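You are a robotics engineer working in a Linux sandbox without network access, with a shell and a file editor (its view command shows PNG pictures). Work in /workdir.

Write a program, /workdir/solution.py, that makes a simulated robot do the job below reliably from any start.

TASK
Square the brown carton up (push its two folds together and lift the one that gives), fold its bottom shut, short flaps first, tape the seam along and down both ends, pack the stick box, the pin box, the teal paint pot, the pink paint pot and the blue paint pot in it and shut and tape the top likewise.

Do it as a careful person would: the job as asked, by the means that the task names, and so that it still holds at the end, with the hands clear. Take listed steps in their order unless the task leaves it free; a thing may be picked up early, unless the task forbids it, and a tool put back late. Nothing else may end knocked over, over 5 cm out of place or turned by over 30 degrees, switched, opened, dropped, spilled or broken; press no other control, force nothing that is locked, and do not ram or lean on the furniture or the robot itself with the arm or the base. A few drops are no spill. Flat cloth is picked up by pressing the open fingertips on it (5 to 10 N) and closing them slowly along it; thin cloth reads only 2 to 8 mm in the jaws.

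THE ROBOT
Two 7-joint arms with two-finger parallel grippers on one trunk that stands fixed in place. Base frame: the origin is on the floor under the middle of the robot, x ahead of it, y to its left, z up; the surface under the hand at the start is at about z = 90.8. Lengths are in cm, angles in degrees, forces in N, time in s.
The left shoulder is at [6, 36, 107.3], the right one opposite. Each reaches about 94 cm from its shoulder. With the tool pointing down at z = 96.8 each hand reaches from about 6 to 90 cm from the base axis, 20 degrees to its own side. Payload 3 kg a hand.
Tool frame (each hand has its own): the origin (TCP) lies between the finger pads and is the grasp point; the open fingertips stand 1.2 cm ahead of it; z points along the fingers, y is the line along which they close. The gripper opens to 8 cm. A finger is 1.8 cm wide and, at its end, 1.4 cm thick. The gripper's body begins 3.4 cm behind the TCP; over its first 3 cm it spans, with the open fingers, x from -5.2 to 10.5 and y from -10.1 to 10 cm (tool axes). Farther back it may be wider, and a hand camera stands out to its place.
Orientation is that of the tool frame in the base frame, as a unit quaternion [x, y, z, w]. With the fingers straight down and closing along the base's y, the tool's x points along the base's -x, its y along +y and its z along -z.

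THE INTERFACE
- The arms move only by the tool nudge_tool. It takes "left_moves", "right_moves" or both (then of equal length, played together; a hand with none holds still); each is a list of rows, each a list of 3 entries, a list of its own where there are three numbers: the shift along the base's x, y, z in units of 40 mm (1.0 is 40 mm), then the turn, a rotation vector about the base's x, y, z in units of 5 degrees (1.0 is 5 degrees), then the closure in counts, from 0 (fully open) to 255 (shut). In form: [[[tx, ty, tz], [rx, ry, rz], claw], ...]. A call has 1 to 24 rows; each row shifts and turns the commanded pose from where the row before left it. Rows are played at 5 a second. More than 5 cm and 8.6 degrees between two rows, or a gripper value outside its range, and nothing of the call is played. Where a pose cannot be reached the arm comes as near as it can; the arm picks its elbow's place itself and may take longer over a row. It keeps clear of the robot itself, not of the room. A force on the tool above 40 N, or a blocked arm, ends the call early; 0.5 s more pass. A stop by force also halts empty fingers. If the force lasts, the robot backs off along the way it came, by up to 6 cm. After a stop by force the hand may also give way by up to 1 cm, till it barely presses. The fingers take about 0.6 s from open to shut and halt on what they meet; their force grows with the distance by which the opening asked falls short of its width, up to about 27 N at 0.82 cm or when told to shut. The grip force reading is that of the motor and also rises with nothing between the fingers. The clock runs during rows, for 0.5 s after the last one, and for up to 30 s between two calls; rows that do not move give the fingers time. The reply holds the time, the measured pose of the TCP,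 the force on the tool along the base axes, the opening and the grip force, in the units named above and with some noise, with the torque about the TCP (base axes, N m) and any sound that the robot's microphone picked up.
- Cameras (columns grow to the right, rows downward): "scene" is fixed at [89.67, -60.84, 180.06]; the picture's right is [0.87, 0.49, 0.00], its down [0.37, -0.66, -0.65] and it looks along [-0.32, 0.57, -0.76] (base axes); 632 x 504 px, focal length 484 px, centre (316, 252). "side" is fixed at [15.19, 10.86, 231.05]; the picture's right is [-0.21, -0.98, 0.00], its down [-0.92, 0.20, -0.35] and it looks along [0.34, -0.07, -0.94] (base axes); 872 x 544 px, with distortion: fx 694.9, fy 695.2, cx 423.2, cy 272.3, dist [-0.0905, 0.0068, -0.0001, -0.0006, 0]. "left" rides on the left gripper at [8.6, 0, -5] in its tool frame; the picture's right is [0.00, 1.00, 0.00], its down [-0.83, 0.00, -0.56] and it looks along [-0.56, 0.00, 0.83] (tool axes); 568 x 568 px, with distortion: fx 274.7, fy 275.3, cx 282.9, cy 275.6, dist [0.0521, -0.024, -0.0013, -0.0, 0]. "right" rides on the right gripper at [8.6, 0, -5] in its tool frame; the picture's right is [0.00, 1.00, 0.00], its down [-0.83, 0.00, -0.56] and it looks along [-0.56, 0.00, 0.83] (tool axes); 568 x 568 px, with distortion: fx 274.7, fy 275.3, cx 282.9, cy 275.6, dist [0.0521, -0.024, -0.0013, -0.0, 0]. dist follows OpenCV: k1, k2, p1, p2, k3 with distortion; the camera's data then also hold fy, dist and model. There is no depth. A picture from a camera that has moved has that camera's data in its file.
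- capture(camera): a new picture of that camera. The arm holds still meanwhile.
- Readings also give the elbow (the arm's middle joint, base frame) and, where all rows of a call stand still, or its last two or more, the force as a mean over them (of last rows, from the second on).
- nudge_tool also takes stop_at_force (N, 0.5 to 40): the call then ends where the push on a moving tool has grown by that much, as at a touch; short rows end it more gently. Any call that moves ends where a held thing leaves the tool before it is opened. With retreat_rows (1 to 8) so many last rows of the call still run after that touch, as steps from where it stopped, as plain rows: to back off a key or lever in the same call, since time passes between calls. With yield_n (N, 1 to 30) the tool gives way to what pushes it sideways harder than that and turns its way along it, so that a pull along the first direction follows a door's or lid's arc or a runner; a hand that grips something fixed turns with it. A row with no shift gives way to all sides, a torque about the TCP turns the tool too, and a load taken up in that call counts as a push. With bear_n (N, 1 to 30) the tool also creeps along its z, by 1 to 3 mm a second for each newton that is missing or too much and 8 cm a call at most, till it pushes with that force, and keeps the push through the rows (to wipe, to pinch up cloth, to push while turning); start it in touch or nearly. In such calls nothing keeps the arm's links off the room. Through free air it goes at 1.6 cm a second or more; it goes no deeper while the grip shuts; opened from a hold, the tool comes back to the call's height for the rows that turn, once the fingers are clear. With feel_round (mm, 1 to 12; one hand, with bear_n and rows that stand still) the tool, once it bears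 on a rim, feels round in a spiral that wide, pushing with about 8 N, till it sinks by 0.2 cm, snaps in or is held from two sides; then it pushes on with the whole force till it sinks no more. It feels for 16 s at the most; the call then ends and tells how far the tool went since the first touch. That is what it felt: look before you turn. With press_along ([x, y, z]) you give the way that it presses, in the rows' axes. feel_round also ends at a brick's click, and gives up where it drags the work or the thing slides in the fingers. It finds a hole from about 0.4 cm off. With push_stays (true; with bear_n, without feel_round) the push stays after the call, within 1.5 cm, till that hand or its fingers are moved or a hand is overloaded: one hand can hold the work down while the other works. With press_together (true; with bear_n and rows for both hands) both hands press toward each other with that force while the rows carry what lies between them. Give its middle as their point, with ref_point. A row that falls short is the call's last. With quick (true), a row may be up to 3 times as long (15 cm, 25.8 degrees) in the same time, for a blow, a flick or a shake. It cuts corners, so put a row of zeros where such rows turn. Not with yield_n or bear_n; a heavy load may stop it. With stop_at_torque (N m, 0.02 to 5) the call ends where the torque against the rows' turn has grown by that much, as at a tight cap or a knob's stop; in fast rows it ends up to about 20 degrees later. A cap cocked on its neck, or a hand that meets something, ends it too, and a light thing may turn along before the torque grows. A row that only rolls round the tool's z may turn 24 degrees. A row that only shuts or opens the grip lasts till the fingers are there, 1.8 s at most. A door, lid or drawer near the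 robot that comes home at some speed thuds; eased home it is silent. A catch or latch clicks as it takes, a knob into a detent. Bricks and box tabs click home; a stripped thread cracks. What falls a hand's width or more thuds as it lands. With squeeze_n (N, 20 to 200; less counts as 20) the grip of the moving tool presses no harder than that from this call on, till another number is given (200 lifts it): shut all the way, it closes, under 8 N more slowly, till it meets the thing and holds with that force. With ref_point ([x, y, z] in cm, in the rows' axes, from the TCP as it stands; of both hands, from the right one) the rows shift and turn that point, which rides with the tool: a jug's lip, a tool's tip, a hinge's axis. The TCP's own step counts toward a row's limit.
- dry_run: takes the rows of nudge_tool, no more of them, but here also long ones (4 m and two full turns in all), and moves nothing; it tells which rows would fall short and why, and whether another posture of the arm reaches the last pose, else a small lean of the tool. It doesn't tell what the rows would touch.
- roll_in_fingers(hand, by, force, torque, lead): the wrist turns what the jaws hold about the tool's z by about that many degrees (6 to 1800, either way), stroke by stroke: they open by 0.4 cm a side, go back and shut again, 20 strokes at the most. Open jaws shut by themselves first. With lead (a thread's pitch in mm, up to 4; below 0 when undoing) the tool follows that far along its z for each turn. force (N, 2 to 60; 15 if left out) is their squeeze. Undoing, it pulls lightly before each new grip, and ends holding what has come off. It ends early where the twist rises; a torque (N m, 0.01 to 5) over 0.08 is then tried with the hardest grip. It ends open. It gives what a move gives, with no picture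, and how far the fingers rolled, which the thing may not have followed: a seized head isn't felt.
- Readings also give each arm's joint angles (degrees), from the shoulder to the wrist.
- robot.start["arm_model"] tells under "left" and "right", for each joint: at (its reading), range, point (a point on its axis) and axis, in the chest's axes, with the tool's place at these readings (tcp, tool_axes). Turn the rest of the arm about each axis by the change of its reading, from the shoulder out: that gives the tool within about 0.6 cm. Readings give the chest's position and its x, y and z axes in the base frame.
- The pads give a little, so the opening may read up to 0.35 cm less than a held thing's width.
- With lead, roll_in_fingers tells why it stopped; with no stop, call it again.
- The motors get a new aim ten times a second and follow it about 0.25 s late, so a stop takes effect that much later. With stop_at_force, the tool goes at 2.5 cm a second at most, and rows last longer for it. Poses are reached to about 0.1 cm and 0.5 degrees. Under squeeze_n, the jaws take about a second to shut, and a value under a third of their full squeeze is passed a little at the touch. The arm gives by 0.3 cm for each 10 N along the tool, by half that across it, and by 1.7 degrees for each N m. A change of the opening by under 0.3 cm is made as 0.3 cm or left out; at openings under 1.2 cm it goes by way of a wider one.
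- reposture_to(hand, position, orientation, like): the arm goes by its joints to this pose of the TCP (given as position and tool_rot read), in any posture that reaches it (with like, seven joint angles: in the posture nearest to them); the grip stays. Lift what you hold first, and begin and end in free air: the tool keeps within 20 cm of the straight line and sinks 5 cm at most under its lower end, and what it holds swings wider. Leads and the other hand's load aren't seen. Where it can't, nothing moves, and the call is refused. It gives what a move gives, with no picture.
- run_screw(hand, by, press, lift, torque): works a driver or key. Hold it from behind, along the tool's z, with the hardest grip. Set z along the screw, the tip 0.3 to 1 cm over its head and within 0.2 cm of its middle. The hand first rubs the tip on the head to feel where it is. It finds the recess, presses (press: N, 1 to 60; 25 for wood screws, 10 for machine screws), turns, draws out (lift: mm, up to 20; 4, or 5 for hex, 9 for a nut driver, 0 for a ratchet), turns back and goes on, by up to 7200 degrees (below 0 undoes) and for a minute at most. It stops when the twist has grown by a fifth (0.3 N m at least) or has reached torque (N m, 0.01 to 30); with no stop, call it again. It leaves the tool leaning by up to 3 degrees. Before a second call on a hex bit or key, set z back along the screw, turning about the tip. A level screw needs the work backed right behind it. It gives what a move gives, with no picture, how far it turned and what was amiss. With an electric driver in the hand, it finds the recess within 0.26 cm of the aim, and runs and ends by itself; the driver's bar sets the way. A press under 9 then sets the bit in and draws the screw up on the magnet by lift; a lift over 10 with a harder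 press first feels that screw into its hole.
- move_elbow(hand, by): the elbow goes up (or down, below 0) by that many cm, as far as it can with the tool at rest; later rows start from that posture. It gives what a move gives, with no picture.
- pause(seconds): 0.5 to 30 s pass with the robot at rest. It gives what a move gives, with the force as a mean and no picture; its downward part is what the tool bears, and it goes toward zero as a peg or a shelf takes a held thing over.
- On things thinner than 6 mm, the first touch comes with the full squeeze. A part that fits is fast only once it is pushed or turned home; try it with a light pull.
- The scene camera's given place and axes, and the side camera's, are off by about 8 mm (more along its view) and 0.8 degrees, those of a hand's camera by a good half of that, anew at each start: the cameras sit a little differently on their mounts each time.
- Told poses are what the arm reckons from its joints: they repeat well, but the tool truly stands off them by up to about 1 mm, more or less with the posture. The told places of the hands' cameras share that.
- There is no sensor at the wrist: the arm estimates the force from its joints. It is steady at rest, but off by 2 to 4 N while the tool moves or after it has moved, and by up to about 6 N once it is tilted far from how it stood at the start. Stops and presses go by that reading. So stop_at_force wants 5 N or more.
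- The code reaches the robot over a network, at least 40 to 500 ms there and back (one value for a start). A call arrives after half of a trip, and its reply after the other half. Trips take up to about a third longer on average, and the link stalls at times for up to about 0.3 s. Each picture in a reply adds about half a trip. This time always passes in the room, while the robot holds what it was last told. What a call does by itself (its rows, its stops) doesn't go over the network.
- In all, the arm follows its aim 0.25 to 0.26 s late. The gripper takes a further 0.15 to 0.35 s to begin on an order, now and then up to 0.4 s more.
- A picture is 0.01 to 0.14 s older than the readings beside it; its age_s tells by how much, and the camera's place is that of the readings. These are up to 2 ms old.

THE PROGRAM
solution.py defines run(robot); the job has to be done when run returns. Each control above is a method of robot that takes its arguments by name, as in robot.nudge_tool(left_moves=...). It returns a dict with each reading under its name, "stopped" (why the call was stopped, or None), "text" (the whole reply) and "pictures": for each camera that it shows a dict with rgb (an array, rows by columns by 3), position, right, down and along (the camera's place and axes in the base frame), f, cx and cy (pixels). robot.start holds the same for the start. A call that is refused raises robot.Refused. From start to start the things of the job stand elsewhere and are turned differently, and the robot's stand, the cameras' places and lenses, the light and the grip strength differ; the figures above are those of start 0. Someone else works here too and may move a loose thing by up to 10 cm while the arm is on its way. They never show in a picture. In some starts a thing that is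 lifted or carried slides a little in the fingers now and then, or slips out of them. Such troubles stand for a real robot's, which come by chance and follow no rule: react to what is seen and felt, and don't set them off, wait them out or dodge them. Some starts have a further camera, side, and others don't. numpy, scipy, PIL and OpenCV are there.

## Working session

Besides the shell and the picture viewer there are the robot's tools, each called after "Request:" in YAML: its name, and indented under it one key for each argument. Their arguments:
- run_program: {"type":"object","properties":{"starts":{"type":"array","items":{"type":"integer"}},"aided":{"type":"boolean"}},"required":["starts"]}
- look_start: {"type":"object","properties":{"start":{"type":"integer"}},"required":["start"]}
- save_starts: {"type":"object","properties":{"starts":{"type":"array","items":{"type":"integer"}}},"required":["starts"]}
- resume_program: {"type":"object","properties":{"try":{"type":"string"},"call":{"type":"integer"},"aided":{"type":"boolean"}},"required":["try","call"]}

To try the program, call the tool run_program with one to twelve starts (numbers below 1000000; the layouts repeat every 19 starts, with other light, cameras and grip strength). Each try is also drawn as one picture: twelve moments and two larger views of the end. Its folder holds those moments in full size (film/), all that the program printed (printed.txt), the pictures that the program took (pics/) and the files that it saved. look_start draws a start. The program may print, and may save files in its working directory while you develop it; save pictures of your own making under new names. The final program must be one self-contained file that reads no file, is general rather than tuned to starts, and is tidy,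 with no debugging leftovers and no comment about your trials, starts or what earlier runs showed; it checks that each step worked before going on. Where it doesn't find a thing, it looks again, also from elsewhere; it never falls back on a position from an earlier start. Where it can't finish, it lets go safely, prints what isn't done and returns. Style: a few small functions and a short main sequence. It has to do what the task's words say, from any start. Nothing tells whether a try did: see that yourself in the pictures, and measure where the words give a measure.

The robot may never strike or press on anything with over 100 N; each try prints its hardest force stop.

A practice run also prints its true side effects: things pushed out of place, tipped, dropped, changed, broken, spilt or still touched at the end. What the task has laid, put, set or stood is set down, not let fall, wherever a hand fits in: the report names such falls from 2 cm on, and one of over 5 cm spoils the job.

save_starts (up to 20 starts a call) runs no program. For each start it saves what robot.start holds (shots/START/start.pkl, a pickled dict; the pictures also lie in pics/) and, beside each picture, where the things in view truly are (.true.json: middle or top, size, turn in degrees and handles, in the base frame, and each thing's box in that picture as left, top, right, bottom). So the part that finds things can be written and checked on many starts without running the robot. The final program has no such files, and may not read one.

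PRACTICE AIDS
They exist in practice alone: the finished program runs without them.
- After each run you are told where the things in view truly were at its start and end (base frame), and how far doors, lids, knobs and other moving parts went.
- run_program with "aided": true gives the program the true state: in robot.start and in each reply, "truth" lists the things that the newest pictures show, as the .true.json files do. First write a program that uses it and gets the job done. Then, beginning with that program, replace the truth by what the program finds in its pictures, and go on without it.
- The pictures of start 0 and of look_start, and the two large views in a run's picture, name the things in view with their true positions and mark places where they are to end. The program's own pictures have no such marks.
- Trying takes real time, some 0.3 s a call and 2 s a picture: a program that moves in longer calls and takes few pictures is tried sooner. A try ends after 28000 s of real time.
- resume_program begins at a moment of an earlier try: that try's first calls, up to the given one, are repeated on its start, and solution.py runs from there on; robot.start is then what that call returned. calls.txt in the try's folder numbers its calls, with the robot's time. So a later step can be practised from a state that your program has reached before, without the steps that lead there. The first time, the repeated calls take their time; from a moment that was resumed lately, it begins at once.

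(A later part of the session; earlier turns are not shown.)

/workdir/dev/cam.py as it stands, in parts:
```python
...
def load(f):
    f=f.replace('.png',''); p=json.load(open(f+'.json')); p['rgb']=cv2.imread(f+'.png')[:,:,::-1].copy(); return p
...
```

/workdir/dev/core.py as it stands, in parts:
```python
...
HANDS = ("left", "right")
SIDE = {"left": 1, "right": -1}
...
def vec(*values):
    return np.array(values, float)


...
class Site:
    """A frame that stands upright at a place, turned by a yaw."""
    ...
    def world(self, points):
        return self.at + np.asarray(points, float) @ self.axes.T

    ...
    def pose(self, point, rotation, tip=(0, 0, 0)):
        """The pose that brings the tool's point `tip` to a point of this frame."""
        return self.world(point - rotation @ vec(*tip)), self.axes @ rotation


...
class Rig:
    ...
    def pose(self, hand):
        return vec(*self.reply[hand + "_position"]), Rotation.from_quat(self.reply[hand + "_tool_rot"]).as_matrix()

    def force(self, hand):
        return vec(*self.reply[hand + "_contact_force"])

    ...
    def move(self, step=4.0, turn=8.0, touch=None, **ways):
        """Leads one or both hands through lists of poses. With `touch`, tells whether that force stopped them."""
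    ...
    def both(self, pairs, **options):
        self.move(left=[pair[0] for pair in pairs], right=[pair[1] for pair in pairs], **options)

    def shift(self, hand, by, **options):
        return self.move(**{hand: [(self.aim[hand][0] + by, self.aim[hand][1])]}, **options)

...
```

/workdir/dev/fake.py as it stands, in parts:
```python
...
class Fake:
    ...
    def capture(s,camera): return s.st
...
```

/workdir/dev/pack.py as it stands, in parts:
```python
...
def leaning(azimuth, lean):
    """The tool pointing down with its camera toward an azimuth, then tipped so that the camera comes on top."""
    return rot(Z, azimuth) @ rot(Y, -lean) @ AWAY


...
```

```bash
cd /workdir && for f in lib0 t_square t_pinch t_stand t_short; do echo "#### $f"; cat dev/$f.py; done
```

```text
#### lib0
import numpy as np, cv2, json, time
from scipy.spatial.transform import Rotation as Rot

def unit(v):
    v=np.asarray(v,float); return v/np.linalg.norm(v)
def rot(axis,deg):
    return Rot.from_rotvec(unit(axis)*np.radians(deg)).as_matrix()
X,Y,Z=np.eye(3)
DOWN=np.diag([-1.,1,-1])
def frame(z,x):
    z=unit(z); x=unit(np.asarray(x,float)-z*np.dot(x,z)); return np.column_stack([x,np.cross(z,x),z])

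class Rig:
    def __init__(s,robot):
        M.update(robot.start['arm_model']); s.r=robot; s.last=robot.start; s.claw={}; s.cmd={}; s.truth={}
        for h in('left','right'):
            s.cmd[h]=s.pose(h)
            w=s.last[h+'_gripper_width']
            s.claw[h]=255 if s.last[h+'_gripper_force']>5 else int(np.clip(255*(1-w/8),0,255))
        s.take(s.last)
    def take(s,r):
        if 'left_position' in r: s.last=r
        if 'truth' in r: s.fresh=r['truth']
        for t in (r.get('truth') or []): s.truth[t['name']]=t
        return r
    def pose(s,h):
        return np.array(s.last[h+'_position'],float),Rot.from_quat(s.last[h+'_tool_rot']).as_matrix()
    def go(s,left=None,right=None,step=4.0,turn=8.0,**kw):
        goals={h:g for h,g in(('left',left),('right',right)) if g is not None}
        n=1
        for h,g in goals.items():
            p,R=s.cmd[h]
            n=max(n,np.linalg.norm(g[0]-p)/step,np.degrees(Rot.from_matrix(g[1]@R.T).magnitude())/turn)
        n=int(np.ceil(n)); rows={}
        for h,g in goals.items():
            p,R=s.cmd[h]
            if len(g)>2: s.claw[h]=g[2]
            rows[h]=[[list((g[0]-p)/n/4),list(np.degrees(Rot.from_matrix(g[1]@R.T).as_rotvec())/n/5),s.claw[h]]]*n
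            s.cmd[h]=(np.array(g[0],float),g[1])
        for i in range(0,n,24):
            r=s.take(s.r.nudge_tool(**{h+'_moves':v[i:i+24] for h,v in rows.items()},**kw))
            short=[v for k,v in r.items() if 'reach' in k]
            if r['stopped'] or short:
                print('STOP',r['stopped'],short)
                for h in goals: s.cmd[h]=s.pose(h)
                break
        return r
    def snap(s,c):
        return s.take(s.r.capture(camera=c))['pictures'][c]
CAMP=np.array([8.6,0,-5]); CAMR=np.column_stack([[0,1,0],[-0.827,0,-0.562],[-0.562,0,0.827]])
def campose(at,along,dist,down):
    a=unit(along); d=unit(np.asarray(down,float)-a*np.dot(down,a)); C=np.column_stack([np.cross(d,a),d,a])
    R=Rot.from_matrix(C@CAMR.T).as_matrix(); return np.asarray(at)-a*dist-R@CAMP,R

def show(g,h,tag=''):
    r=g.last; print(tag,h[0],'t',r['time'],'p',r[h+'_position'],'err',np.round(g.pose(h)[0]-g.cmd[h][0],2),'F',r[h+'_contact_force'],'T',r[h+'_torque'],'w',r[h+'_gripper_width'],r[h+'_gripper_force'],'q',[int(a) for a in r[h+'_joint angles']])
def tr(g,tag='',cam=None):
    if cam: g.snap(cam)
    T=g.fresh
    s=' '.join('%s=%.0f'%(''.join(w[0] for w in t['name'].split()[2:]),t['now']) for t in sorted(T,key=lambda t:t['name'].split()[::-1]) if 'now' in t and 'carton' in t['name'])
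    c=[(t['centre'],t['yaw'],t['tilt']) for t in T if t['name']=='brown carton']
    print(tag,'|',s,c,'FL',g.last['left_contact_force'],'FR',g.last['right_contact_force'])
A=np.array
def grip(g,h,c,n=5,**kw):
    g.claw[h]=c
    return g.take(g.r.nudge_tool(**{h+'_moves':[[[0,0,0],[0,0,0],c]]*n},**kw))
def thing(g,n):
    for t in g.fresh:
        if n in t['name']: print({k:v for k,v in t.items() if k!='box'})
ROLLER=A([18.9,-3.25,0])
def gunpose(p,s,t):
    c,n=np.cos(np.radians(t)),np.sin(np.radians(t))
    gx=-Z*c-s*n; gy=-s*c+Z*n; G=np.column_stack([gx,gy,np.cross(gx,gy)])
    return A(p)-G@ROLLER,G@DOWN

M={}
def rod(a,t):
    K=np.array([[0,-a[2],a[1]],[a[2],0,-a[0]],[-a[1],a[0],0]]); return np.eye(3)+np.sin(t)*K+(1-np.cos(t))*K@K
def fk(h,q):
    m=M[h]; R=np.eye(3); t=np.array([0,0,107.3]); P=[];Ax=[]
    for a,p,d in zip(np.array(m['axis']),np.array(m['point']),np.radians(np.array(q)-m['at'])):
        a=a/np.linalg.norm(a); P.append(R@p+t); Ax.append(R@a); J=rod(a,d); t=t+R@(p-J@p); R=R@J
    return R@m['tcp']+t,R@np.array(m['tool_axes']).T,np.array(P),np.array(Ax)
def ik(h,q,p,R,it=30,q3=None):
    q=np.array(q,float); lo,hi=np.array(M[h]['range']).T; lo=lo.copy(); lo[3]=25
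    for _ in range(it):
        t,T,P,A=fk(h,q); J=np.vstack([np.cross(A,t-P).T,20*A.T]); e=np.r_[p-t,20*Rot.from_matrix(R@T.T).as_rotvec()]
        if q3 is not None: J=np.vstack([J,[0,0,20,0,0,0,0]]); e=np.r_[e,20*np.radians(q3-q[2])]
        if np.linalg.norm(e)<0.02: break
        d=np.degrees(J.T@np.linalg.solve(J@J.T+np.eye(len(e)),e)); q=np.clip(q+d*min(1,15/abs(d).max()),lo,hi)
    return q,np.linalg.norm(e)

def sim(h,q,poses,n=8,pr=True):
    q=np.array(q,float); p0,R0=poses[0]
    for p,R in poses:
        for s in np.arange(1,n+1)/n:
            q,e=ik(h,q,p0+(p-p0)*s,Rot.from_rotvec(Rot.from_matrix(R@R0.T).as_rotvec()*s).as_matrix()@R0)
        p0,R0=p,R; P=fk(h,q)[2]
        if pr: print(h[0],q.astype(int),'err %.1f'%e,'elbow',P[3].astype(int),'wrist',P[5].astype(int))
    return q
def solve(h,pose,q3=0,near=None):
    best=None
    for q5 in (0,-100,100):
        for q7 in (-150,-40,70):
            q,e=ik(h,[20,10,q3,100,q5,90,q7],*pose,it=60,q3=q3)
            c=e*1000+(abs(q[4])+abs(q[6]+45)*.2+max(0,10-q[5])*10 if near is None else abs(q-near).sum())
            if best is None or c<best[0]: best=(c,q,e)
    return best[1],best[2]
def repo(g,h,pose,q3=0,near=None):
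    q,e=solve(h,pose,q3,near)
    if e>.1: print('IK err',e)
    r=g.take(g.r.reposture_to(hand=h,position=list(map(float,pose[0])),orientation=list(Rot.from_matrix(pose[1]).as_quat()),like=list(q)))
    g.cmd[h]=(A(pose[0],float),pose[1])
    if r['stopped']: print('STOP',r['stopped']); g.cmd[h]=g.pose(h)
    show(g,h,'repo '+str(q.astype(int)))

class Site:
    def __init__(s,o,yaw): s.o=A(o,float); s.yaw=yaw; s.R=rot(Z,yaw)
    def __call__(s,p,R,*c,tip=(0,0,0)): return (s.o+s.R@(A(p,float)-R@A(tip,float)),s.R@R)+c
    def loc(s,p): return s.R.T@(A(p)-s.o)
def T_(g,n): return [t for t in g.fresh if t['name']==n][0]
sin=lambda a:np.sin(np.radians(a)); cos=lambda a:np.cos(np.radians(a))
def path(g,left=None,right=None,step=4.0,turn=8.0,**kw):
    ways={h:w for h,w in(('left',left),('right',right)) if w is not None}
    rows={h:[] for h in ways}
    for i in range(len(list(ways.values())[0])):
        n=1
        for h,w in ways.items():
            p,R=g.cmd[h]; n=max(n,np.linalg.norm(w[i][0]-p)/step,np.degrees(Rot.from_matrix(w[i][1]@R.T).magnitude())/turn)
        n=int(np.ceil(n-1e-6))
        for h,w in ways.items():
            p,R=g.cmd[h]
            if len(w[i])>2: g.claw[h]=w[i][2]
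            rows[h]+=[[list((w[i][0]-p)/n/4),list(np.degrees(Rot.from_matrix(w[i][1]@R.T).as_rotvec())/n/5),g.claw[h]]]*n
            g.cmd[h]=(A(w[i][0],float),w[i][1])
    for i in range(0,len(rows[h]),24):
        r=g.take(g.r.nudge_tool(**{h+'_moves':v[i:i+24] for h,v in rows.items()},**kw))
        short=[v for k,v in r.items() if 'reach' in k]
        if r['stopped'] or short:
            print('STOP',r['stopped'],short)
            for h in ways: g.cmd[h]=g.pose(h)
            break
    return r
def P(g,tag):
    r=g.last; print(tag,r['time'],' '.join('%s=%.0f'%(''.join(w[0] for w in t['name'].split()[2:]),t['now']) for t in sorted(g.fresh,key=lambda t:t['name'].split()[::-1]) if 'now' in t and abs(t['now'])>2 and ('flap' in t['name'] or 'right wall' in t['name'])),*[(t['centre'],t['yaw']) for t in g.fresh if t['name']=='brown carton'],r['left_contact_force'],r['right_contact_force'])
    if r.get('stopped') and 'limit' in r['stopped']: raise SystemExit
D=frame(-Z,X)
def gunpose(p,s,t,sw=20,gx0=4.4):
    c,n=np.cos(np.radians(t)),np.sin(np.radians(t))
    gx=-Z*c-s*n; gy=-s*c+Z*n; G=np.column_stack([gx,gy,np.cross(gx,gy)])
    return A(p)-G@[23.4-gx0,-3.25,-.1],G@rot(Y,-sw)@DOWN
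#### t_square
def run(robot):
    g=Rig(robot)
    c=T_(g,'brown carton'); S=Site(c['centre'][:2]+[c['foot_top_z'][0]],c['yaw']+90)
    RL=lambda t:rot(X,-t)@rot(Z,-90)@DOWN; RR=lambda t:rot(X,t)@DOWN
    L=lambda y,z,t=5:S([0,y,z+1.8*sin(t)],RL(t),255,tip=[-.9,0,1.23])
    Rr=lambda y,z,t=15:S([0,y,z],RR(t),0,tip=[0,-4,1.23])
    repo(g,'left',L(13,20)[:2],-5)
    path(g,left=[L(13,10),L(12.7,.7)],right=[Rr(-30.5,10),Rr(-30.5,1.5)])
    g.go(left=L(12.7,-.08),right=Rr(-29,.8),step=.3); show(g,'left'); show(g,'right')
    y=-28.4
    for i in range(16):
        y+=.2; g.go(right=Rr(y,.8)); 
        if g.last['left_contact_force'][1]-g.last['right_contact_force'][1]>22: break
    tr(g,'push %.1f'%y)
    for As in ((6,12,17),(21,25),(30,35,40,45),(50,55,60,65),(70,75),(80,85)):
        l=[];r=[]
        for a in As:
            d=17*(cos(2.5)-cos(a))-np.interp(a,[15,50],[0,.7]); s=max(0,d-3)*.5; t=np.clip(a-45,5,32)
            l+=[L(12.7-s,-.08+.3*(a>45),t)]; r+=[Rr(y+d-s,.8+17*(sin(a)-sin(2)))]
        path(g,left=l,right=r,step=.6); tr(g,a)
    show(g,'left'); show(g,'right')
    y,z=y+d-s,.8+17*(sin(a)-sin(2))
    for t in (6,3,1,0,-1):
        g.go(right=Rr(y,z,t),turn=2); tr(g,t); show(g,'right')
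    g.snap('scene'); g.snap('right')
    g.go(left=L(12.7-s+3,3,32),step=1); tr(g,'off')
#### t_pinch
def run(robot):
    g=Rig(robot)
    g.cmd['right']=(A([71.6,-18.08,110.3]),rot(X,-1)@DOWN)
    S=Site([71.5,-10.2,92],0)
    H=frame(X,Z)
    g.go(left=(A([62,14,116]),g.cmd['left'][1]))
    repo(g,'left',S([-20,14,20],H),0,near=[43,1,0,147,-132,67,-22])
    path(g,left=[S([-17,12.2,10],H,60),S([-11,12.2,10],H)],step=2); g.snap('left')
    grip(g,'left',255); show(g,'left'); tr(g,'pinch')
    path(g,right=[(g.cmd['right'][0]+[0,-1,3],DOWN),(A([62,-25,118]),DOWN)],step=2); tr(g,'right off')
    repo(g,'right',S([-20,-14,20],H),0,near=[33,-5,0,155,-142,65,-17])
    path(g,right=[S([-17,-12.2,10],H,60),S([-11,-12.2,10],H)],step=2); g.snap('right')
    grip(g,'right',255); show(g,'right'); tr(g,'pinch'); g.snap('scene')
#### t_stand
def run(robot):
    g=Rig(robot)
    S=Site([71.5,-10.2,92],0)
    H=frame(X,Z); D=frame(-Z,X)
    def hold(f,x,y,up,d=0):
        R=rot(Y,f); c=A([x,y,13.55*sin(f)+8.85*cos(f)+up])
        return [S(c+R@[-11,s*(12*cos(d)+.2),1.15+s*12*sin(d)],R@H) for s in(1,-1)]
    def both(L,**kw): path(g,left=[a[0] for a in L],right=[a[1] for a in L],**kw)
    both([hold(0,0,0,2)],step=1)
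    both([hold(f,-f/60*6,f/60*8,2+f/60*5) for f in range(10,61,10)],step=2,turn=5)
    both([hold(60,-6,8,7,d) for d in range(6,43,6)],step=1.5); tr(g,'over'); show(g,'left'); show(g,'right')
    both([hold(60,-6,8,7,d) for d in range(36,-1,-6)],step=1.5)
    both([hold(90,-6,8,1)],step=2,turn=5)
    both([hold(90,-6,8,0)],step=.3); tr(g,'down')
    path(g,left=[g.cmd['left']+(0,)]*6,right=[g.cmd['right']+(0,)]*6); tr(g,'open')
    S=Site([65.5,-2.2,92],0)
    def end(y,z,t=15): return [S([-1,s*y,18.25+z],rot(X,-s*t)@D,0,tip=[0,s*4.7,.5]) for s in(1,-1)]
    def arc(a,r): return end(12-r*sin(a)+1.2*cos(a),r*cos(a)+1.2*sin(a))
    both([end(7.5,11,0),end(15,11),end(15,6)]); tr(g,'ready')
    for As in ((0,15,30),(45,60,75,90),(100,110),(120,130)):
        both([arc(a,np.interp(a,[30,70],[6,4])) for a in As],step=1); tr(g,As[-1])
        if As[-1] in(30,90): both([arc(a,np.interp(a,[30,70],[6,4])) for a in range(As[-1]-15,As[-1]-61,-15)],step=1); tr(g,'back')
    g.snap('scene')
    both([arc(a,4) for a in (110,90,70,50)],step=1); tr(g,'back')
    both([end(15,11)]); tr(g,'off'); g.snap('right'); g.snap('left')
#### t_short
def run(robot):
    g=Rig(robot)
    S=Site([71.5,-10.2,92],0)
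    H=frame(X,Z); D=frame(-Z,X)
    def P(tag):
        r=g.last; print(tag,r['time'],[t['now'] for n in('left bottom flap','right bottom flap','back bottom flap','right wall') for t in g.fresh if n in t['name']],T_(g,'brown carton')['centre'],T_(g,'brown carton')['yaw'],r['left_contact_force'],r['right_contact_force'])
    def hold(f,x,y,up,d=0):
        R=rot(Y,f); c=A([x,y,13.55*sin(f)+8.85*cos(f)+up])
        return [S(c+R@[-11,s*(12*cos(d)+.2),1.15+s*12*sin(d)],R@H) for s in(1,-1)]
    def both(L,**kw): path(g,left=[a[0] for a in L],right=[a[1] for a in L],**kw)
    both([hold(0,0,0,2)],step=1)
    both([hold(f,-f/60*6,f/60*8,2+f/60*5) for f in range(10,61,10)],step=2,turn=5)
    both([hold(60,-6,8,7,d) for d in range(9,46,6)],step=1.5); P('over')
    both([hold(60,-6,8,7,d) for d in range(36,-1,-6)],step=1.5)
    both([hold(89,-4,8,1)],step=2,turn=5)
    both([hold(89,-4,8,-.2)],step=.3); P('down')
    path(g,left=[g.cmd['left']+(0,)]*6,right=[g.cmd['right']+(0,)]*6); P('open')
    a,b=[A(T_(g,'brown carton %s bottom flap'%n)['centre']) for n in('left','right')]
    S=Site([*(a+b)[:2]/2,92],np.degrees(np.arctan2(b[0]-a[0],a[1]-b[1]))); print(S.o,S.yaw)
    def end(y,z,t=15): return [S([0,s*y,18.25+z],rot(X,-s*t)@D,0,tip=[0,s*4.7,.5]) for s in(1,-1)]
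    def arc(a): r=np.interp(a,[30,70],[6,4]); return end(12-r*sin(a)+1.2*cos(a),r*cos(a)+1.2*sin(a))
    both([end(7.5,11,0),end(15,11),end(15,6)]); P('ready')
    for a in (0,15,30,45,60,75,85,95,105,115,125,135):
        both([arc(a)],step=.5); P(a)
        if g.last['left_contact_force'][2]>25: break
    for a in range(a-10,50,-10):
        both([arc(a)],step=.5); P(a)
    both([end(15,11)]); P('off'); g.snap('right'); g.snap('left')
```

```bash
cd /workdir && for f in dbg fake cam lay mont t_chain t_flip t_pack t; do echo "#### $f"; cat dev/$f.py; done; cat dev/mk.sh dev/last.sh
```

```text
#### dbg

# ---- debugging aids
import traceback
def T_(g,n): return ([t for t in g.reply.get('truth',[]) if t['name']==n]+[None])[0]
def P(g,tag=''):
    r=g.reply; T=r.get('truth',[])
    print(tag,r['time'],' '.join('%s=%.0f'%(''.join(w[0] for w in t['name'].split()[2:]),t['now']) for t in sorted(T,key=lambda t:t['name'].split()[::-1]) if 'now' in t and 2.5<abs(t['now']) and abs(t['now']-90)>2 and ('flap' in t['name'] or 'right wall' in t['name'])),*[(*t['centre'],t['yaw'],t['tilt']) for t in T if t['name']=='brown carton'],r['left_contact_force'],r['right_contact_force'],r['left_gripper_width'],r['right_gripper_width'],r.get('heard') or '',*[h[0]+str((g.pose(h)[0]-g.aim[h][0]).round(2).tolist()) for h in HANDS if norm(g.pose(h)[0]-g.aim[h][0])>.55])
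def show(g,h,tag=''):
    r=g.reply; print(tag,h[0],'p',r[h+'_position'],'aim',g.aim[h][0].round(2),'T',r[h+'_torque'],'q',[int(a) for a in r[h+'_joint angles']])
def snap(g,c): return g.robot.capture(camera=c)['pictures'][c]
def run(robot):
    g=Rig(robot)
    for h in HANDS: g.opening[h]=0 if g.reply[h+'_gripper_force']>5 else min(8,g.width(h))
    try: main(g)
    except (Failed,robot.Refused) as e:
        print('FAILED',e,[(f.name,f.lineno) for f in traceback.extract_tb(e.__traceback__)][1:4]); P(g); show(g,'left'); show(g,'right')
def G(g):
    t=T_(g,'blue tape gun'); p,R=g.pose('right')
    if t: print('      gun',(GUN_GRIP@R.T@(t['centre']-p)+GUN_HOLD-[9.33,1.72,0]).round(2))
def I(g,n,foot):
    t=T_(g,n)
    if t: print('      ',n,foot.local(t['centre']).round(1),t['yaw'],t['tilt'])
#### fake
# offline kinematic stand-in for the robot: python3 dev/fake.py "ql" "qr"
import sys,pickle,numpy as np
sys.path.insert(0,'/workdir'); import solution as S
from scipy.spatial.transform import Rotation as R
class Fake:
    class Refused(Exception): pass
    def __init__(s,q=None,n=6):
        st=pickle.load(open(f'/workdir/shots/{n}/start.pkl','rb')); s.st=st
        s.arm={h:S.Arm(st['arm_model'][h],st['chest position']) for h in S.HANDS}
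        s.q={h:np.array(st['arm_model'][h]['at'],float) for h in S.HANDS}; s.q.update(q or {}); s.t=0
        s.p={h:s.arm[h].forward(s.q[h])[:2] for h in S.HANDS}; s.start=s.rep()
    def rep(s,why=None):
        r=dict(s.st); r['stopped']=why; r['time']=round(s.t)
        for h in S.HANDS: r[h+'_position']=s.p[h][0].round(2); r[h+'_tool_rot']=R.from_matrix(s.p[h][1]).as_quat(); r[h+'_joint angles']=s.q[h]
        return r
    def nudge_tool(s,**k):
        for h in S.HANDS:
            for a,b,c in k.get(h+'_moves',[]):
                s.p[h]=(s.p[h][0]+np.array(a)*4,R.from_rotvec(np.array(b)*5,degrees=True).as_matrix()@s.p[h][1]); s.t+=.2; s.st[h+'_gripper_width']=8*(1-c/255)+(.8 if c<255 else .35)
                q=s.arm[h].inverse(s.q[h],s.p[h])
                if q is None: return s.rep(h+' out of reach')
                s.q[h]=q
        return s.rep()
    def reposture_to(s,hand,position,orientation,like):
        s.q[hand]=np.array(like); s.p[hand]=(np.array(position),R.from_quat(orientation).as_matrix()); print('   repo',hand,s.q[hand].astype(int)); return s.rep()
    def capture(s,camera): return s.st
def P(g,tag=''): print(tag,g.robot.q['left'].astype(int),g.robot.q['right'].astype(int),'sway %.1f'%g.arm['left'].leftmost(g.robot.q['left']))
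S.P=P
if __name__=='__main__': S.run(Fake({h:np.array(eval(a),float) for h,a in zip(S.HANDS,sys.argv[1:])}))
def why(h,way,every=1,elbows=(0,)):
    a=Fake().arm[h]; seen=[]
    for e in elbows:
      for f in (0,-100,100):
        for w in (-45,-150,60):
            q=a.inverse(S.vec(20,10,e,100,f,70,w),way[0],e)
            if q is None or any(abs(q-s).max()<5 for s in seen): continue
            seen.append(q); print('seed',e,f,w,q.astype(int))
            for i in range(1,len(way)):
                t=a.follow(q,way[i-1:i+1])
                if t is None: print('   fails at',i,q.astype(int)); break
                q=t[-1]
                if i%every==0 or i==len(way)-1: P_=a.forward(q)[2]; print('  ',i,q.astype(int),'elbow',P_[3].astype(int),'wrist',P_[5].astype(int))
#### cam
import json,cv2,numpy as np,sys
sys.path.insert(0,'/workdir/dev')
from mont import mont
from crop import crop
def load(f):
    f=f.replace('.png',''); p=json.load(open(f+'.json')); p['rgb']=cv2.imread(f+'.png')[:,:,::-1].copy(); return p
def KD(p):
    return np.array([[p['f'],0,p['cx']],[0,p.get('fy',p['f']),p['cy']],[0,0,1]]),np.array(p.get('dist',np.zeros(5)),float)
def axes(p): return np.array([p['right'],p['down'],p['along']],float)
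def proj(p,P):
    P=np.asarray(P,float); c=(P-np.array(p['position']))@axes(p).T
    x,y=c[...,0]/c[...,2],c[...,1]/c[...,2]; K,(k1,k2,p1,p2,k3)=KD(p); r=x*x+y*y; s=1+k1*r+k2*r*r
    u=np.stack([K[0,0]*(x*s+2*p1*x*y+p2*(r+2*x*x))+K[0,2],K[1,1]*(y*s+p1*(r+2*y*y)+2*p2*x*y)+K[1,2]],-1)
    return np.where(((c[...,2]>0)&(r<2.6))[...,None],u,-1e4)
def ray(p,uv):
    K,D=KD(p); n=cv2.undistortPoints(np.array([[uv]],float),K,D)[0,0]; d=np.array([*n,1])@axes(p); return d/np.linalg.norm(d)
def onz(p,uv,z):
    d=ray(p,uv); o=np.array(p['position']); return o+d*(z-o[2])/d[2]
def tri(obs):
    A=0;b=0
    for p,uv in obs:
        d=ray(p,uv); M=np.eye(3)-np.outer(d,d); A=A+M; b=b+M@np.array(p['position'])
    P=np.linalg.solve(A,b); return P,[np.round(np.linalg.norm(proj(p,P)-uv),1) for p,uv in obs]
def rect(p,o,ex,ey,xr,yr,k=20,grid=2):
    xs=np.arange(xr[0],xr[1],1/k); ys=np.arange(yr[1],yr[0],-1/k)
    P=np.array(o)+xs[None,:,None]*np.array(ex)+ys[:,None,None]*np.array(ey)
    u=proj(p,P).astype(np.float32); im=cv2.remap(p['rgb'][:,:,::-1].copy(),u[...,0],u[...,1],cv2.INTER_CUBIC)
    if grid:
        for x in range(int(np.ceil(xr[0]/grid))*grid,int(xr[1]),grid):
            cv2.putText(im,str(x),(int((x-xr[0])*k)-8,im.shape[0]-4),0,0.35,(0,255,0),1)
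            for y in range(int(np.ceil(yr[0]/grid))*grid,int(yr[1]),grid):
                cv2.circle(im,(int((x-xr[0])*k),int((yr[1]-y)*k)),1,(0,255,0),-1); cv2.putText(im,str(y),(2,int((yr[1]-y)*k)+4),0,0.35,(0,255,0),1)
    return im
#### lay
import sys; sys.path.insert(0,'/workdir/dev')
from cam import *
import glob
ims=[]
for n in range(19):
    T={}
    for f in glob.glob(f'/workdir/shots/{n}/pics/*.true.json'):
        for t in json.load(open(f))['things']: T[t['name']]=t
    z=min(t['foot_top_z'][0] for t in T.values() if 'foot_top_z' in t)
    f=lambda k,y=0:('%3.0f,%3.0f'%tuple(T[k]['centre'][:2])+('/%4.0f'%T[k]['yaw'] if y else '')) if k in T else '-'
    g=T.get(([k for k in T if 'gun' in k]+[0])[0],{'handles':[[0,0,0]],'yaw':0})
    print('%2d'%n,z,'C',f('brown carton',1),'G %3.0f,%3.0f/%4.0f'%(*g['handles'][0][:2],g['yaw']),'B',f('blue paint pot'),'T',f('teal paint pot'),'P',f('pink paint pot'),'pin',f('pin box',1),'st',f('stick box',1))
    p=load(f'/workdir/shots/{n}/pics/000_scene')
    ims.append(rect(p,[0,0,z],[0,-1,0],[1,0,0],[-80,70],[35,120],k=2.6,grid=20))
mont(ims,'/workdir/view/a.png',4)
#### mont
import sys, cv2, numpy as np
def mont(files, out, cols, scale=1.0, labels=None):
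    ims=[]
    for i,f in enumerate(files):
        im=cv2.imread(f) if isinstance(f,str) else f
        if im is None: continue
        im=cv2.resize(im,None,fx=scale,fy=scale,interpolation=cv2.INTER_AREA if scale<1 else cv2.INTER_CUBIC)
        lab=labels[i] if labels else (f[-32:] if isinstance(f,str) else str(i))
        cv2.putText(im,lab,(3,14),cv2.FONT_HERSHEY_SIMPLEX,0.45,(0,255,255),1)
        ims.append(im)
    h=max(i.shape[0] for i in ims); w=max(i.shape[1] for i in ims)
    rows=(len(ims)+cols-1)//cols
    M=np.zeros((rows*h,cols*w,3),np.uint8)
    for i,im in enumerate(ims):
        r,c=divmod(i,cols); M[r*h:r*h+im.shape[0],c*w:c*w+im.shape[1]]=im
    cv2.imwrite(out,M)
if __name__=='__main__':
    mont(sys.argv[4:],sys.argv[1],int(sys.argv[2]),float(sys.argv[3]))
#### t_chain
def main(g,c=(68.5,-3)):
    rim=Site([67.1,-2.35,92+18.6],1.6); goal=Site([*c,110.6],80)
    turn_carton(g,rim,goal)
    g.shift('right',vec(-12,-8,3))
    fold_long_flaps(g,goal.moved([0,0,0],-180))
    lid=Site([c[0]+.65,c[1]-.35,110.95],-101)
    tape(g,lid,Site([67.9,-50.7,94.9],8))
    foot=lid.moved([0,0,-18.95]); snap(g,'scene'); snap(g,'left')
    turn_over(g,foot); snap(g,'scene')
    rim=foot.moved([0,0,10.8],180)
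    turn_carton(g,rim,Site([66,0,102.8],0),35); P(g,'end'); snap(g,'scene')
#### t_flip
def main(g):
    foot=Site([68.65,-3,92],-101)
    turn_over(g,foot); snap(g,'scene')
    rim=foot.moved([0,0,10.8],180)
    turn_carton(g,rim,Site([64,-3,102.8],0),35); P(g,'end')
    foot=Site([64,-3,92],0)
    g.ready('left',[(vec(55,22,122),leaning(180,0))])
    solids=[(foot,(22,25,19.3))]
    n='blue paint pot'
    way=plan_packing(g,'right',n,Site([55,-49.4,92],0),solids,foot,(1,-1))
    put_in(g,'right',n,way,foot,(1,-1))
#### t_pack
class B:
    def __init__(s,g):
        s.g=g; s.things={n:Site([x,y,92],a) for n,(x,y,a) in zip(SIZES,[(55,-49.4,0),(91.1,13.1,0),(90.3,0,0),(69.1,33.3,-5),(86.7,21,1)])}
    def update(s):
        for c in ('scene','side'):
          for t in s.g.robot.capture(camera=c).get('truth',[]):
            if t['name'] in s.things: s.things[t['name']]=Site([*t['centre'][:2],92],t['yaw'])
    def solids(s,but): return [(t,SIZES[n]) for n,t in s.things.items() if n!=but]
def main(g):
    pack(g,B(g),Site([63.9,-3.5,92],0))
#### t
class B:
    def __init__(s,g):
        s.g=g; s.things={n:Site([x,y,92],a) for n,(x,y,a) in zip(SIZES,[(55,-49.4,0),(91.1,13.1,0),(90.3,0,0),(69.1,33.3,-5),(86.7,21,1)])}
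    def update(s):
        for c in ('scene','side'):
          for t in s.g.robot.capture(camera=c).get('truth',[]):
            if t['name'] in s.things: s.things[t['name']]=Site([*t['centre'][:2],92],t['yaw'])
    def solids(s,but): return [(t,SIZES[n]) for n,t in s.things.items() if n!=but]
def main(g):
    b=B(g); foot=Site([63.9,-3.5,92],0); n='pin box'
    at=lambda z:foot.pose(vec(2.9,0,z),leaning(180,0))
    g.ready('right',[at(24.5),at(3)]); g.opening['right']=0
    for z in (13,10,8,7,6,5.5,5,4.5,4,3.5,3):
        g.move(right=[at(z)],step=1); P(g,z)
        if g.force('right')[2]>10: break
    snap(g,'scene'); show(g,'right')
cd /workdir; cat dev/core.py dev/steps.py dev/pack.py dev/dbg.py dev/t.py > solution.py; rm -f view/a.png
# usage: last.sh N cols scale [cam]
d=$(ls -d /workdir/runs/*/ | tail -1); python3 /workdir/dev/mont.py /workdir/view/a.png $2 $3 $(ls $d/pics/*$4.png | tail -$1)
```

```bash
cd /workdir && python3 dev/lay.py && python3 - <<'E'
import json
d=json.load(open('/workdir/shots/6/pics/000_scene.true.json'))
for t in d['things']: print({k:v for k,v in t.items() if k!='box'})
E
```

```text
 0 90.8 C  66,  1/ -75 G   0,  0/   0 B  60,-40 T  85, 22 P  67, 25 pin  59, 40/ -40 st  95, 32/  92
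 1 91.9 C  70, 19/ -89 G   0,  0/   0 B  55,-24 T  66, 53 P  75, 55 pin  64, 39/ 107 st  89, 49/ 148
 2 91.4 C  66, -7/-100 G  66,-50/   8 B  54,-40 T  86, 16 P  61, 25 pin  72, 30/ 176 st  70, 15/ -17
 3 90.1 C  78,-10/-118 G   0,  0/   0 B  57,-43 T  71, 30 P  66, 18 pin  76, 11/  10 st  89, 21/ -83
 4 91.1 C  69,  1/ -89 G   0,  0/   0 B  56,-33 T  95, 27 P  66, 24 pin  68, 34/ 149 st  84, 26/ 100
 5 91.1 C - G  69,-37/  15 B  56,-36 T  61, 36 P  66, 48 pin  70, 34/ 116 st  88, 31/-179
 6 92.0 C  72, -4/ -90 G  68,-51/   8 B  55,-49 T  91, 13 P  90,  0 pin  69, 33/  -5 st  87, 21/   1
 7 91.9 C  74,  4/ -87 G   0,  0/   0 B  61,-36 T  76, 21 P  69, 20 pin  75, 34/ -92 st  98, 34/ -19
 8 91.5 C  73, 10/ -86 G   0,  0/   0 B  60,-31 T  60, 31 P  66, 46 pin  75, 32/  18 st  89, 42/ -53
 9 90.3 C  69, 17/ -72 G  75,-26/  13 B  61,-14 T  69, 37 P  63, 60 pin  78, 38/  43 st  94, 50/-157
10 90.6 C  67,  8/ -80 G   0,  0/   0 B  64,-33 T  57, 50 P  57, 30 pin  70, 34/ -56 st  87, 45/  30
11 90.2 C  72,  6/ -86 G   0,  0/   0 B  59,-30 T  60, 24 P  78, 44 pin  76, 24/ 107 st  94, 32/  37
12 90.3 C  73,  6/ -92 G  66,-36/   9 B  53,-28 T  57, -3 P  84, 24 pin  58, 50/-114 st  76, 46/ -47
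13 91.5 C  76,  7/-104 G   0,  0/   0 B  60,-41 T  58, 42 P  52, 25 pin  85, 26/-170 st  82, 38/ -45
14 91.5 C  72,  2/ -84 G  69,-37/  12 B  56,-30 T  63, 44 P  58, 33 pin  75, 42/ -73 st  79, 24/ -13
15 91.2 C  61, 10/ -89 G   0,  0/   0 B  52,-24 T  69, 30 P  82, 45 pin  61, 44/ 161 st  86, 30/  85
16 91.1 C  64, -5/ -85 G   0,  0/   0 B  54,-40 T  81,  6 P  67, 33 pin  71, 16/ 175 st  80, 26/  36
17 91.0 C  69, 10/ -80 G   0,  0/   0 B  67,-24 T  82, 43 P  68, 44 pin  66, 30/ -73 st  87, 33/  10
18 91.5 C  72,  6/ -83 G   0,  0/   0 B  62,-44 T  54, 20 P  66, 26 pin  76, 27/  62 st  98, 29/-106
{'name': 'brown carton', 'centre': [71.6, -4.2, 92.2], 'size': [24.0, 10.1, 0.4], 'yaw': -90.0, 'tilt': 0, 'foot_top_z': [92.0, 92.3]}
{'name': 'stick box', 'centre': [86.7, 21.0, 93.4], 'size': [15.5, 4.5, 2.8], 'yaw': 1.0, 'tilt': 0, 'foot_top_z': [92.0, 94.8]}
{'name': 'brown carton inside', 'top': [67.1, -4.2, 100.8], 'size': [22.8, 15.8], 'yaw': -90.0}
{'name': 'pin box', 'centre': [69.1, 33.3, 93.8], 'size': [8.5, 5.0, 3.6], 'yaw': -5.0, 'tilt': 0, 'foot_top_z': [92.0, 95.6]}
{'name': 'teal paint pot', 'centre': [91.1, 13.1, 94.0], 'size': [4.8, 4.8, 4.0], 'yaw': -58.0, 'tilt': 0, 'foot_top_z': [92.0, 96.0]}
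{'name': 'pink paint pot', 'centre': [90.3, 0.0, 94.0], 'size': [4.8, 4.8, 4.0], 'yaw': -87.0, 'tilt': 0, 'foot_top_z': [92.0, 96.0]}
{'name': 'blue paint pot', 'centre': [55.0, -49.4, 94.0], 'size': [4.8, 4.8, 4.0], 'yaw': 129.0, 'tilt': 0, 'foot_top_z': [92.0, 96.0]}
{'name': 'brown carton right bottom flap', 'centre': [62.6, -24.7, 92.5], 'handles': [[59.1, -22.0, 92.4]], 'moves': 'turns', 'axis': [0.0, 1.0, -0.03], 'pivot': [66.9, -24.7, 92.5], 'now': -0.0, 'shut_open': [90.0, 0.0]}
{'name': 'brown carton back bottom flap', 'centre': [62.2, -21.2, 93.2], 'handles': [[58.7, -25.1, 93.2]], 'moves': 'turns', 'axis': [0.0, -1.0, 0.0], 'pivot': [66.5, -21.2, 93.2], 'now': 0.0, 'shut_open': [90.0, 0.0]}
{'name': 'brown carton right wall', 'centre': [71.6, -24.8, 92.5], 'moves': 'turns', 'axis': [-1.0, 0.0, 0.0], 'pivot': [71.6, -16.2, 92.3], 'now': 2.0, 'shut_open': [90.0, 0.0]}
{'name': 'brown carton back wall', 'centre': [71.6, -21.2, 93.2], 'moves': 'turns', 'axis': [-1.0, 0.0, 0.0], 'pivot': [71.6, -33.2, 93.0], 'now': 178.0, 'shut_open': [90.0, 0.0]}
{'name': 'brown carton right top flap', 'centre': [80.6, -24.7, 92.5], 'handles': [[84.0, -24.7, 92.5]], 'moves': 'turns', 'axis': [0.0, -1.0, 0.03], 'pivot': [76.2, -24.7, 92.5], 'now': -0.0, 'shut_open': [90.0, 0.0]}
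{'name': 'brown carton back top flap', 'centre': [80.9, -21.2, 93.2], 'handles': [[84.4, -21.2, 93.2]], 'moves': 'turns', 'axis': [0.0, 1.0, 0.0], 'pivot': [76.6, -21.2, 93.2], 'now': 0.0, 'shut_open': [90.0, 0.0]}
{'name': 'blue tape gun', 'centre': [76.9, -47.7, 94.9], 'size': [30.7, 12.5, 5.8], 'yaw': 8.0, 'tilt': 0, 'foot_top_z': [92.0, 97.8], 'handles': [[67.9, -50.7, 94.9]]}
{'name': 'brown carton front bottom flap', 'centre': [62.2, -4.2, 92.2], 'handles': [[58.7, -0.3, 92.2]], 'moves': 'turns', 'axis': [0.0, 1.0, 0.0], 'pivot': [66.5, -4.2, 92.2], 'now': 0.0, 'shut_open': [90.0, 0.0]}
{'name': 'brown carton left bottom flap', 'centre': [62.6, -0.7, 92.9], 'handles': [[59.1, -3.5, 93.0]], 'moves': 'turns', 'axis': [0.0, -1.0, 0.03], 'pivot': [66.9, -0.7, 92.9], 'now': 0.0, 'shut_open': [90.0, 0.0]}
```

View /workdir/view/a.png

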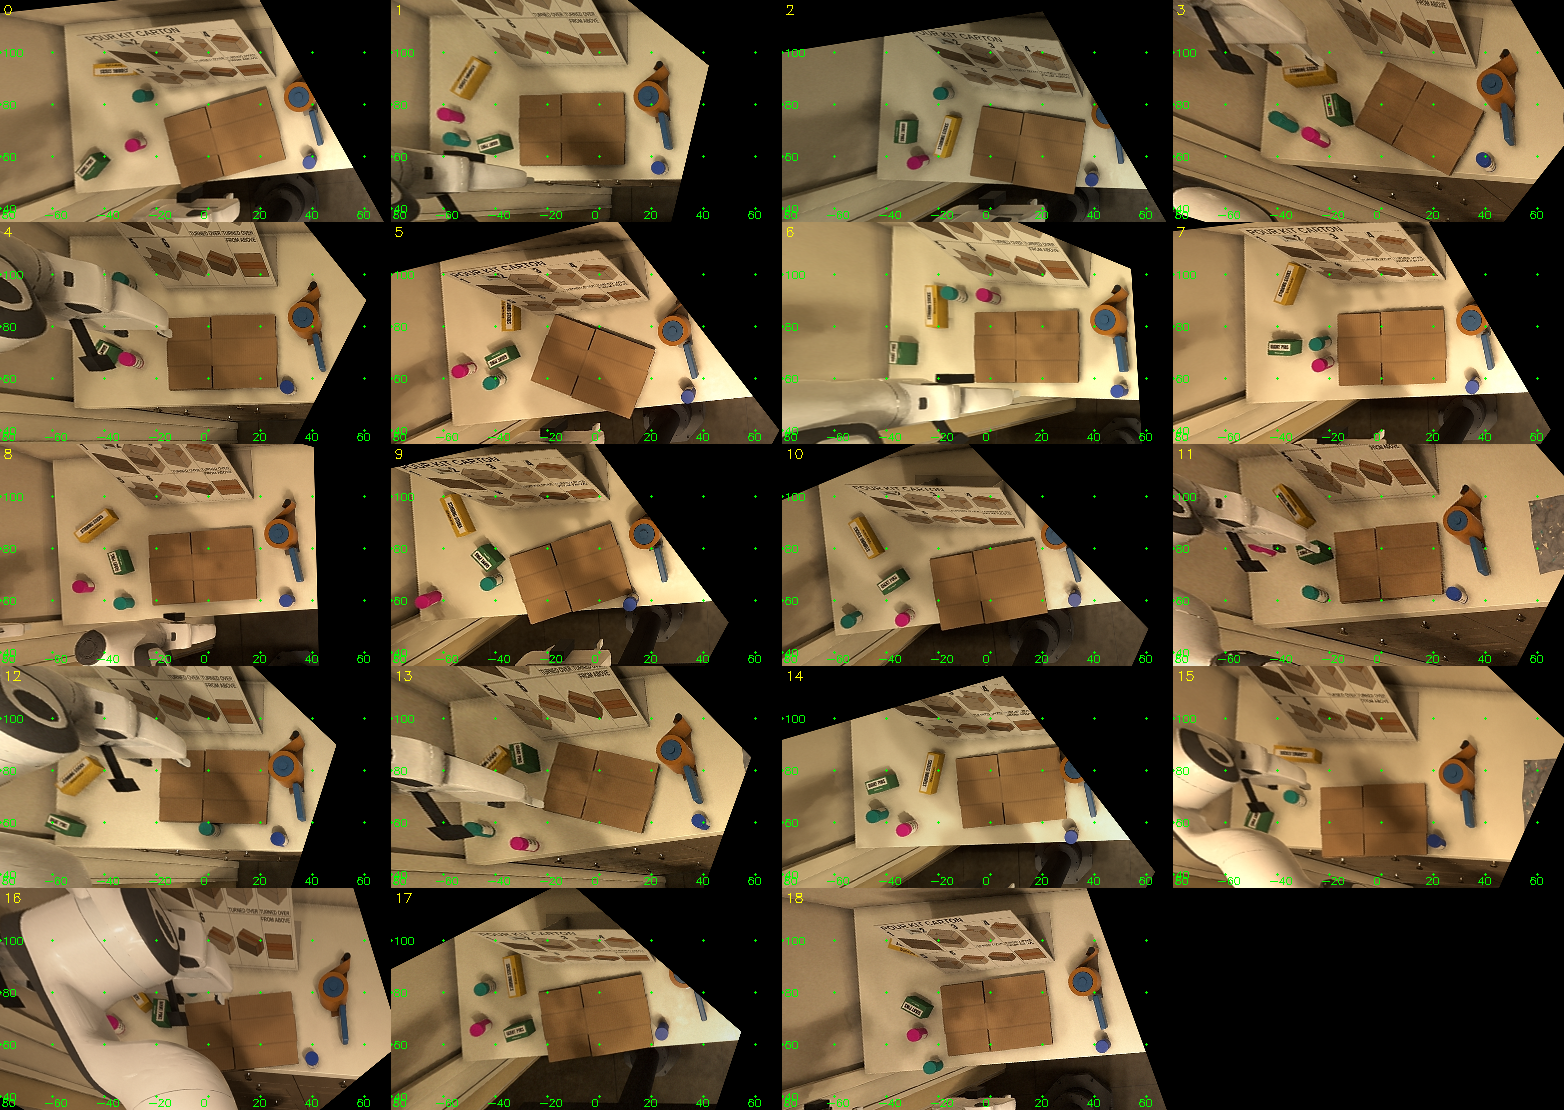

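```bash
cd /workdir && python3 - <<'E'
import pickle,numpy as np
for n in range(19):
    s=pickle.load(open(f'shots/{n}/start.pkl','rb')); print(n,s['left_position'],s['right_position'],np.round(s['left_tool_rot'],1).tolist(),np.round(s['right_tool_rot'],1).tolist(),s['chest position'],list(s['pictures']))
print({k:v for k,v in s['pictures']['left'].items() if k!='rgb'})
E
cat > dev/t.py <<'E'
def main(g):
    import pickle
    D=[]
    for x,y,z,az in ((56,24,128,180),(64,18,126,90),(64,16,124,0)):
        for k in (45,0) if az<180 else (0,):
            g.both([[(vec(x,y*SIDE[h],z),leaning((az+k)*SIDE[h],0)) for h in HANDS]])
        for h in HANDS:
            r=g.robot.capture(camera=h); D.append((h,r['pictures'][h],r.get('truth',[])))
    T={t['name']:t for d in D for t in d[2]}
    pickle.dump((D,T),open('survey.pkl','wb'))
    c=T['brown carton']; S=Site(c['centre'][:2]+[c['foot_top_z'][0]],c['yaw']+90)
    g.opening['left']=0
    g.both([[(S.world([0,-8,10]),leaning(90,0)),(vec(56,-35,128),leaning(-90,0))]])
    for y in (-8,9):
        g.move(left=[(S.world([0,y,4]),leaning(90,0))])
        g.shift('left',-3*Z,step=.12,touch=6); print(y,round(g.pose('left')[0][2]-S.at[2],2),g.force('left'))
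        g.shift('left',2*Z)
E
sh dev/mk.sh
```

```text
0 [49.22, 25.24, 121.7] [60.21, -20.57, 120.23] [0.0, 1.0, 0.0, -0.0] [0.0, 1.0, 0.0, 0.0] [0.01, 0.01, 107.29] ['scene', 'right', 'left', 'side']
1 [39.02, 42.36, 116.45] [48.49, 0.1, 119.47] [0.0, 1.0, 0.0, 0.0] [-0.0, 1.0, 0.0, 0.0] [-0.01, 0.01, 107.29] ['scene', 'right', 'left', 'side']
2 [47.59, 20.5, 119.56] [59.15, -28.56, 123.23] [0.0, 1.0, 0.0, 0.0] [0.0, 1.0, 0.0, 0.0] [0.02, -0.02, 107.32] ['scene', 'right', 'left', 'side']
3 [63.47, 19.01, 123.85] [59.56, -21.4, 121.0] [0.0, 1.0, 0.0, 0.0] [0.0, 1.0, 0.0, 0.0] [0.02, -0.0, 107.3] ['scene', 'right', 'left', 'side']
4 [48.01, 33.83, 123.32] [60.02, -14.87, 124.47] [0.0, 1.0, 0.0, 0.0] [-0.0, 1.0, 0.0, 0.0] [0.01, 0.0, 107.31] ['scene', 'right', 'left', 'side']
5 [40.59, 33.27, 119.48] [60.11, -13.74, 119.37] [-0.0, 1.0, -0.0, 0.0] [0.0, 1.0, 0.0, -0.0] [-0.0, -0.0, 107.3] ['scene', 'right', 'left', 'side']
6 [56.3, 28.8, 121.78] [56.23, -30.21, 115.86] [0.0, 1.0, -0.0, 0.0] [0.0, 1.0, 0.0, 0.0] [-0.01, 0.02, 107.31] ['scene', 'right', 'left', 'side']
7 [56.01, 33.04, 125.87] [61.72, -17.43, 121.76] [0.0, 1.0, 0.0, 0.0] [0.0, 1.0, 0.0, 0.0] [-0.0, 0.01, 107.3] ['scene', 'right', 'left', 'side']
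8 [53.64, 42.16, 117.94] [53.44, -13.88, 119.59] [0.0, 1.0, 0.0, 0.0] [0.0, 1.0, 0.0, 0.0] [-0.02, 0.02, 107.29] ['scene', 'right', 'left', 'side']
9 [35.97, 36.7, 114.88] [63.46, -9.3, 115.73] [0.0, 1.0, 0.0, 0.0] [0.0, 1.0, 0.0, 0.0] [0.0, -0.0, 107.29] ['scene', 'right', 'left', 'side']
10 [50.07, 37.4, 116.7] [57.28, -5.98, 119.78] [0.0, 1.0, 0.0, 0.0] [0.0, 1.0, 0.0, -0.0] [0.01, 0.0, 107.28] ['scene', 'right', 'left', 'side']
11 [56.47, 37.9, 124.64] [58.28, -12.28, 119.91] [0.0, 1.0, 0.0, 0.0] [0.0, 1.0, 0.0, 0.0] [-0.01, -0.01, 107.3] ['scene', 'right', 'left', 'side']
12 [57.01, 38.59, 122.14] [67.43, -12.0, 114.99] [0.0, 1.0, 0.0, 0.0] [0.0, 1.0, 0.0, 0.0] [0.01, 0.0, 107.31] ['scene', 'right', 'left', 'side']
13 [55.62, 29.75, 116.7] [55.59, -11.95, 116.98] [0.0, 1.0, -0.0, 0.0] [-0.0, 1.0, 0.0, 0.0] [0.02, -0.01, 107.3] ['scene', 'right', 'left', 'side']
14 [48.5, 35.43, 118.96] [56.95, -18.35, 124.89] [0.0, 1.0, 0.0, 0.0] [0.0, 1.0, 0.0, 0.0] [-0.01, 0.01, 107.31] ['scene', 'right', 'left', 'side']
15 [51.72, 38.38, 116.24] [57.78, -2.48, 123.56] [-0.0, 1.0, -0.0, 0.0] [0.0, 1.0, 0.0, 0.0] [0.0, 0.0, 107.3] ['scene', 'right', 'left', 'side']
16 [62.61, 27.53, 116.49] [53.55, -16.33, 123.67] [0.0, 1.0, 0.0, 0.0] [0.0, 1.0, 0.0, -0.0] [-0.01, 0.02, 107.29] ['scene', 'right', 'left', 'side']
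17 [49.33, 35.36, 118.74] [53.03, -3.36, 118.22] [-0.0, 1.0, 0.0, 0.0] [0.0, 1.0, 0.0, -0.0] [0.02, 0.0, 107.3] ['scene', 'right', 'left', 'side']
18 [47.16, 28.84, 117.5] [51.75, -18.06, 119.31] [0.0, 1.0, 0.0, 0.0] [0.0, 1.0, 0.0, -0.0] [0.01, 0.0, 107.29] ['scene', 'right', 'left', 'side']
{'position': array([ 38.61,  28.64, 122.53]), 'right': array([-1.2e-03,  1.0e+00,  4.0e-04]), 'down': array([8.267e-01, 8.000e-04, 5.627e-01]), 'along': array([ 0.5627,  0.0011, -0.8267]), 'f': 274.7, 'cx': 282.9, 'cy': 275.6, 'fy': 275.3, 'dist': array([ 0.0521, -0.024 , -0.0013, -0.    ,  0.    ]), 'model': 'radial', 'age_s': 0.028}
```

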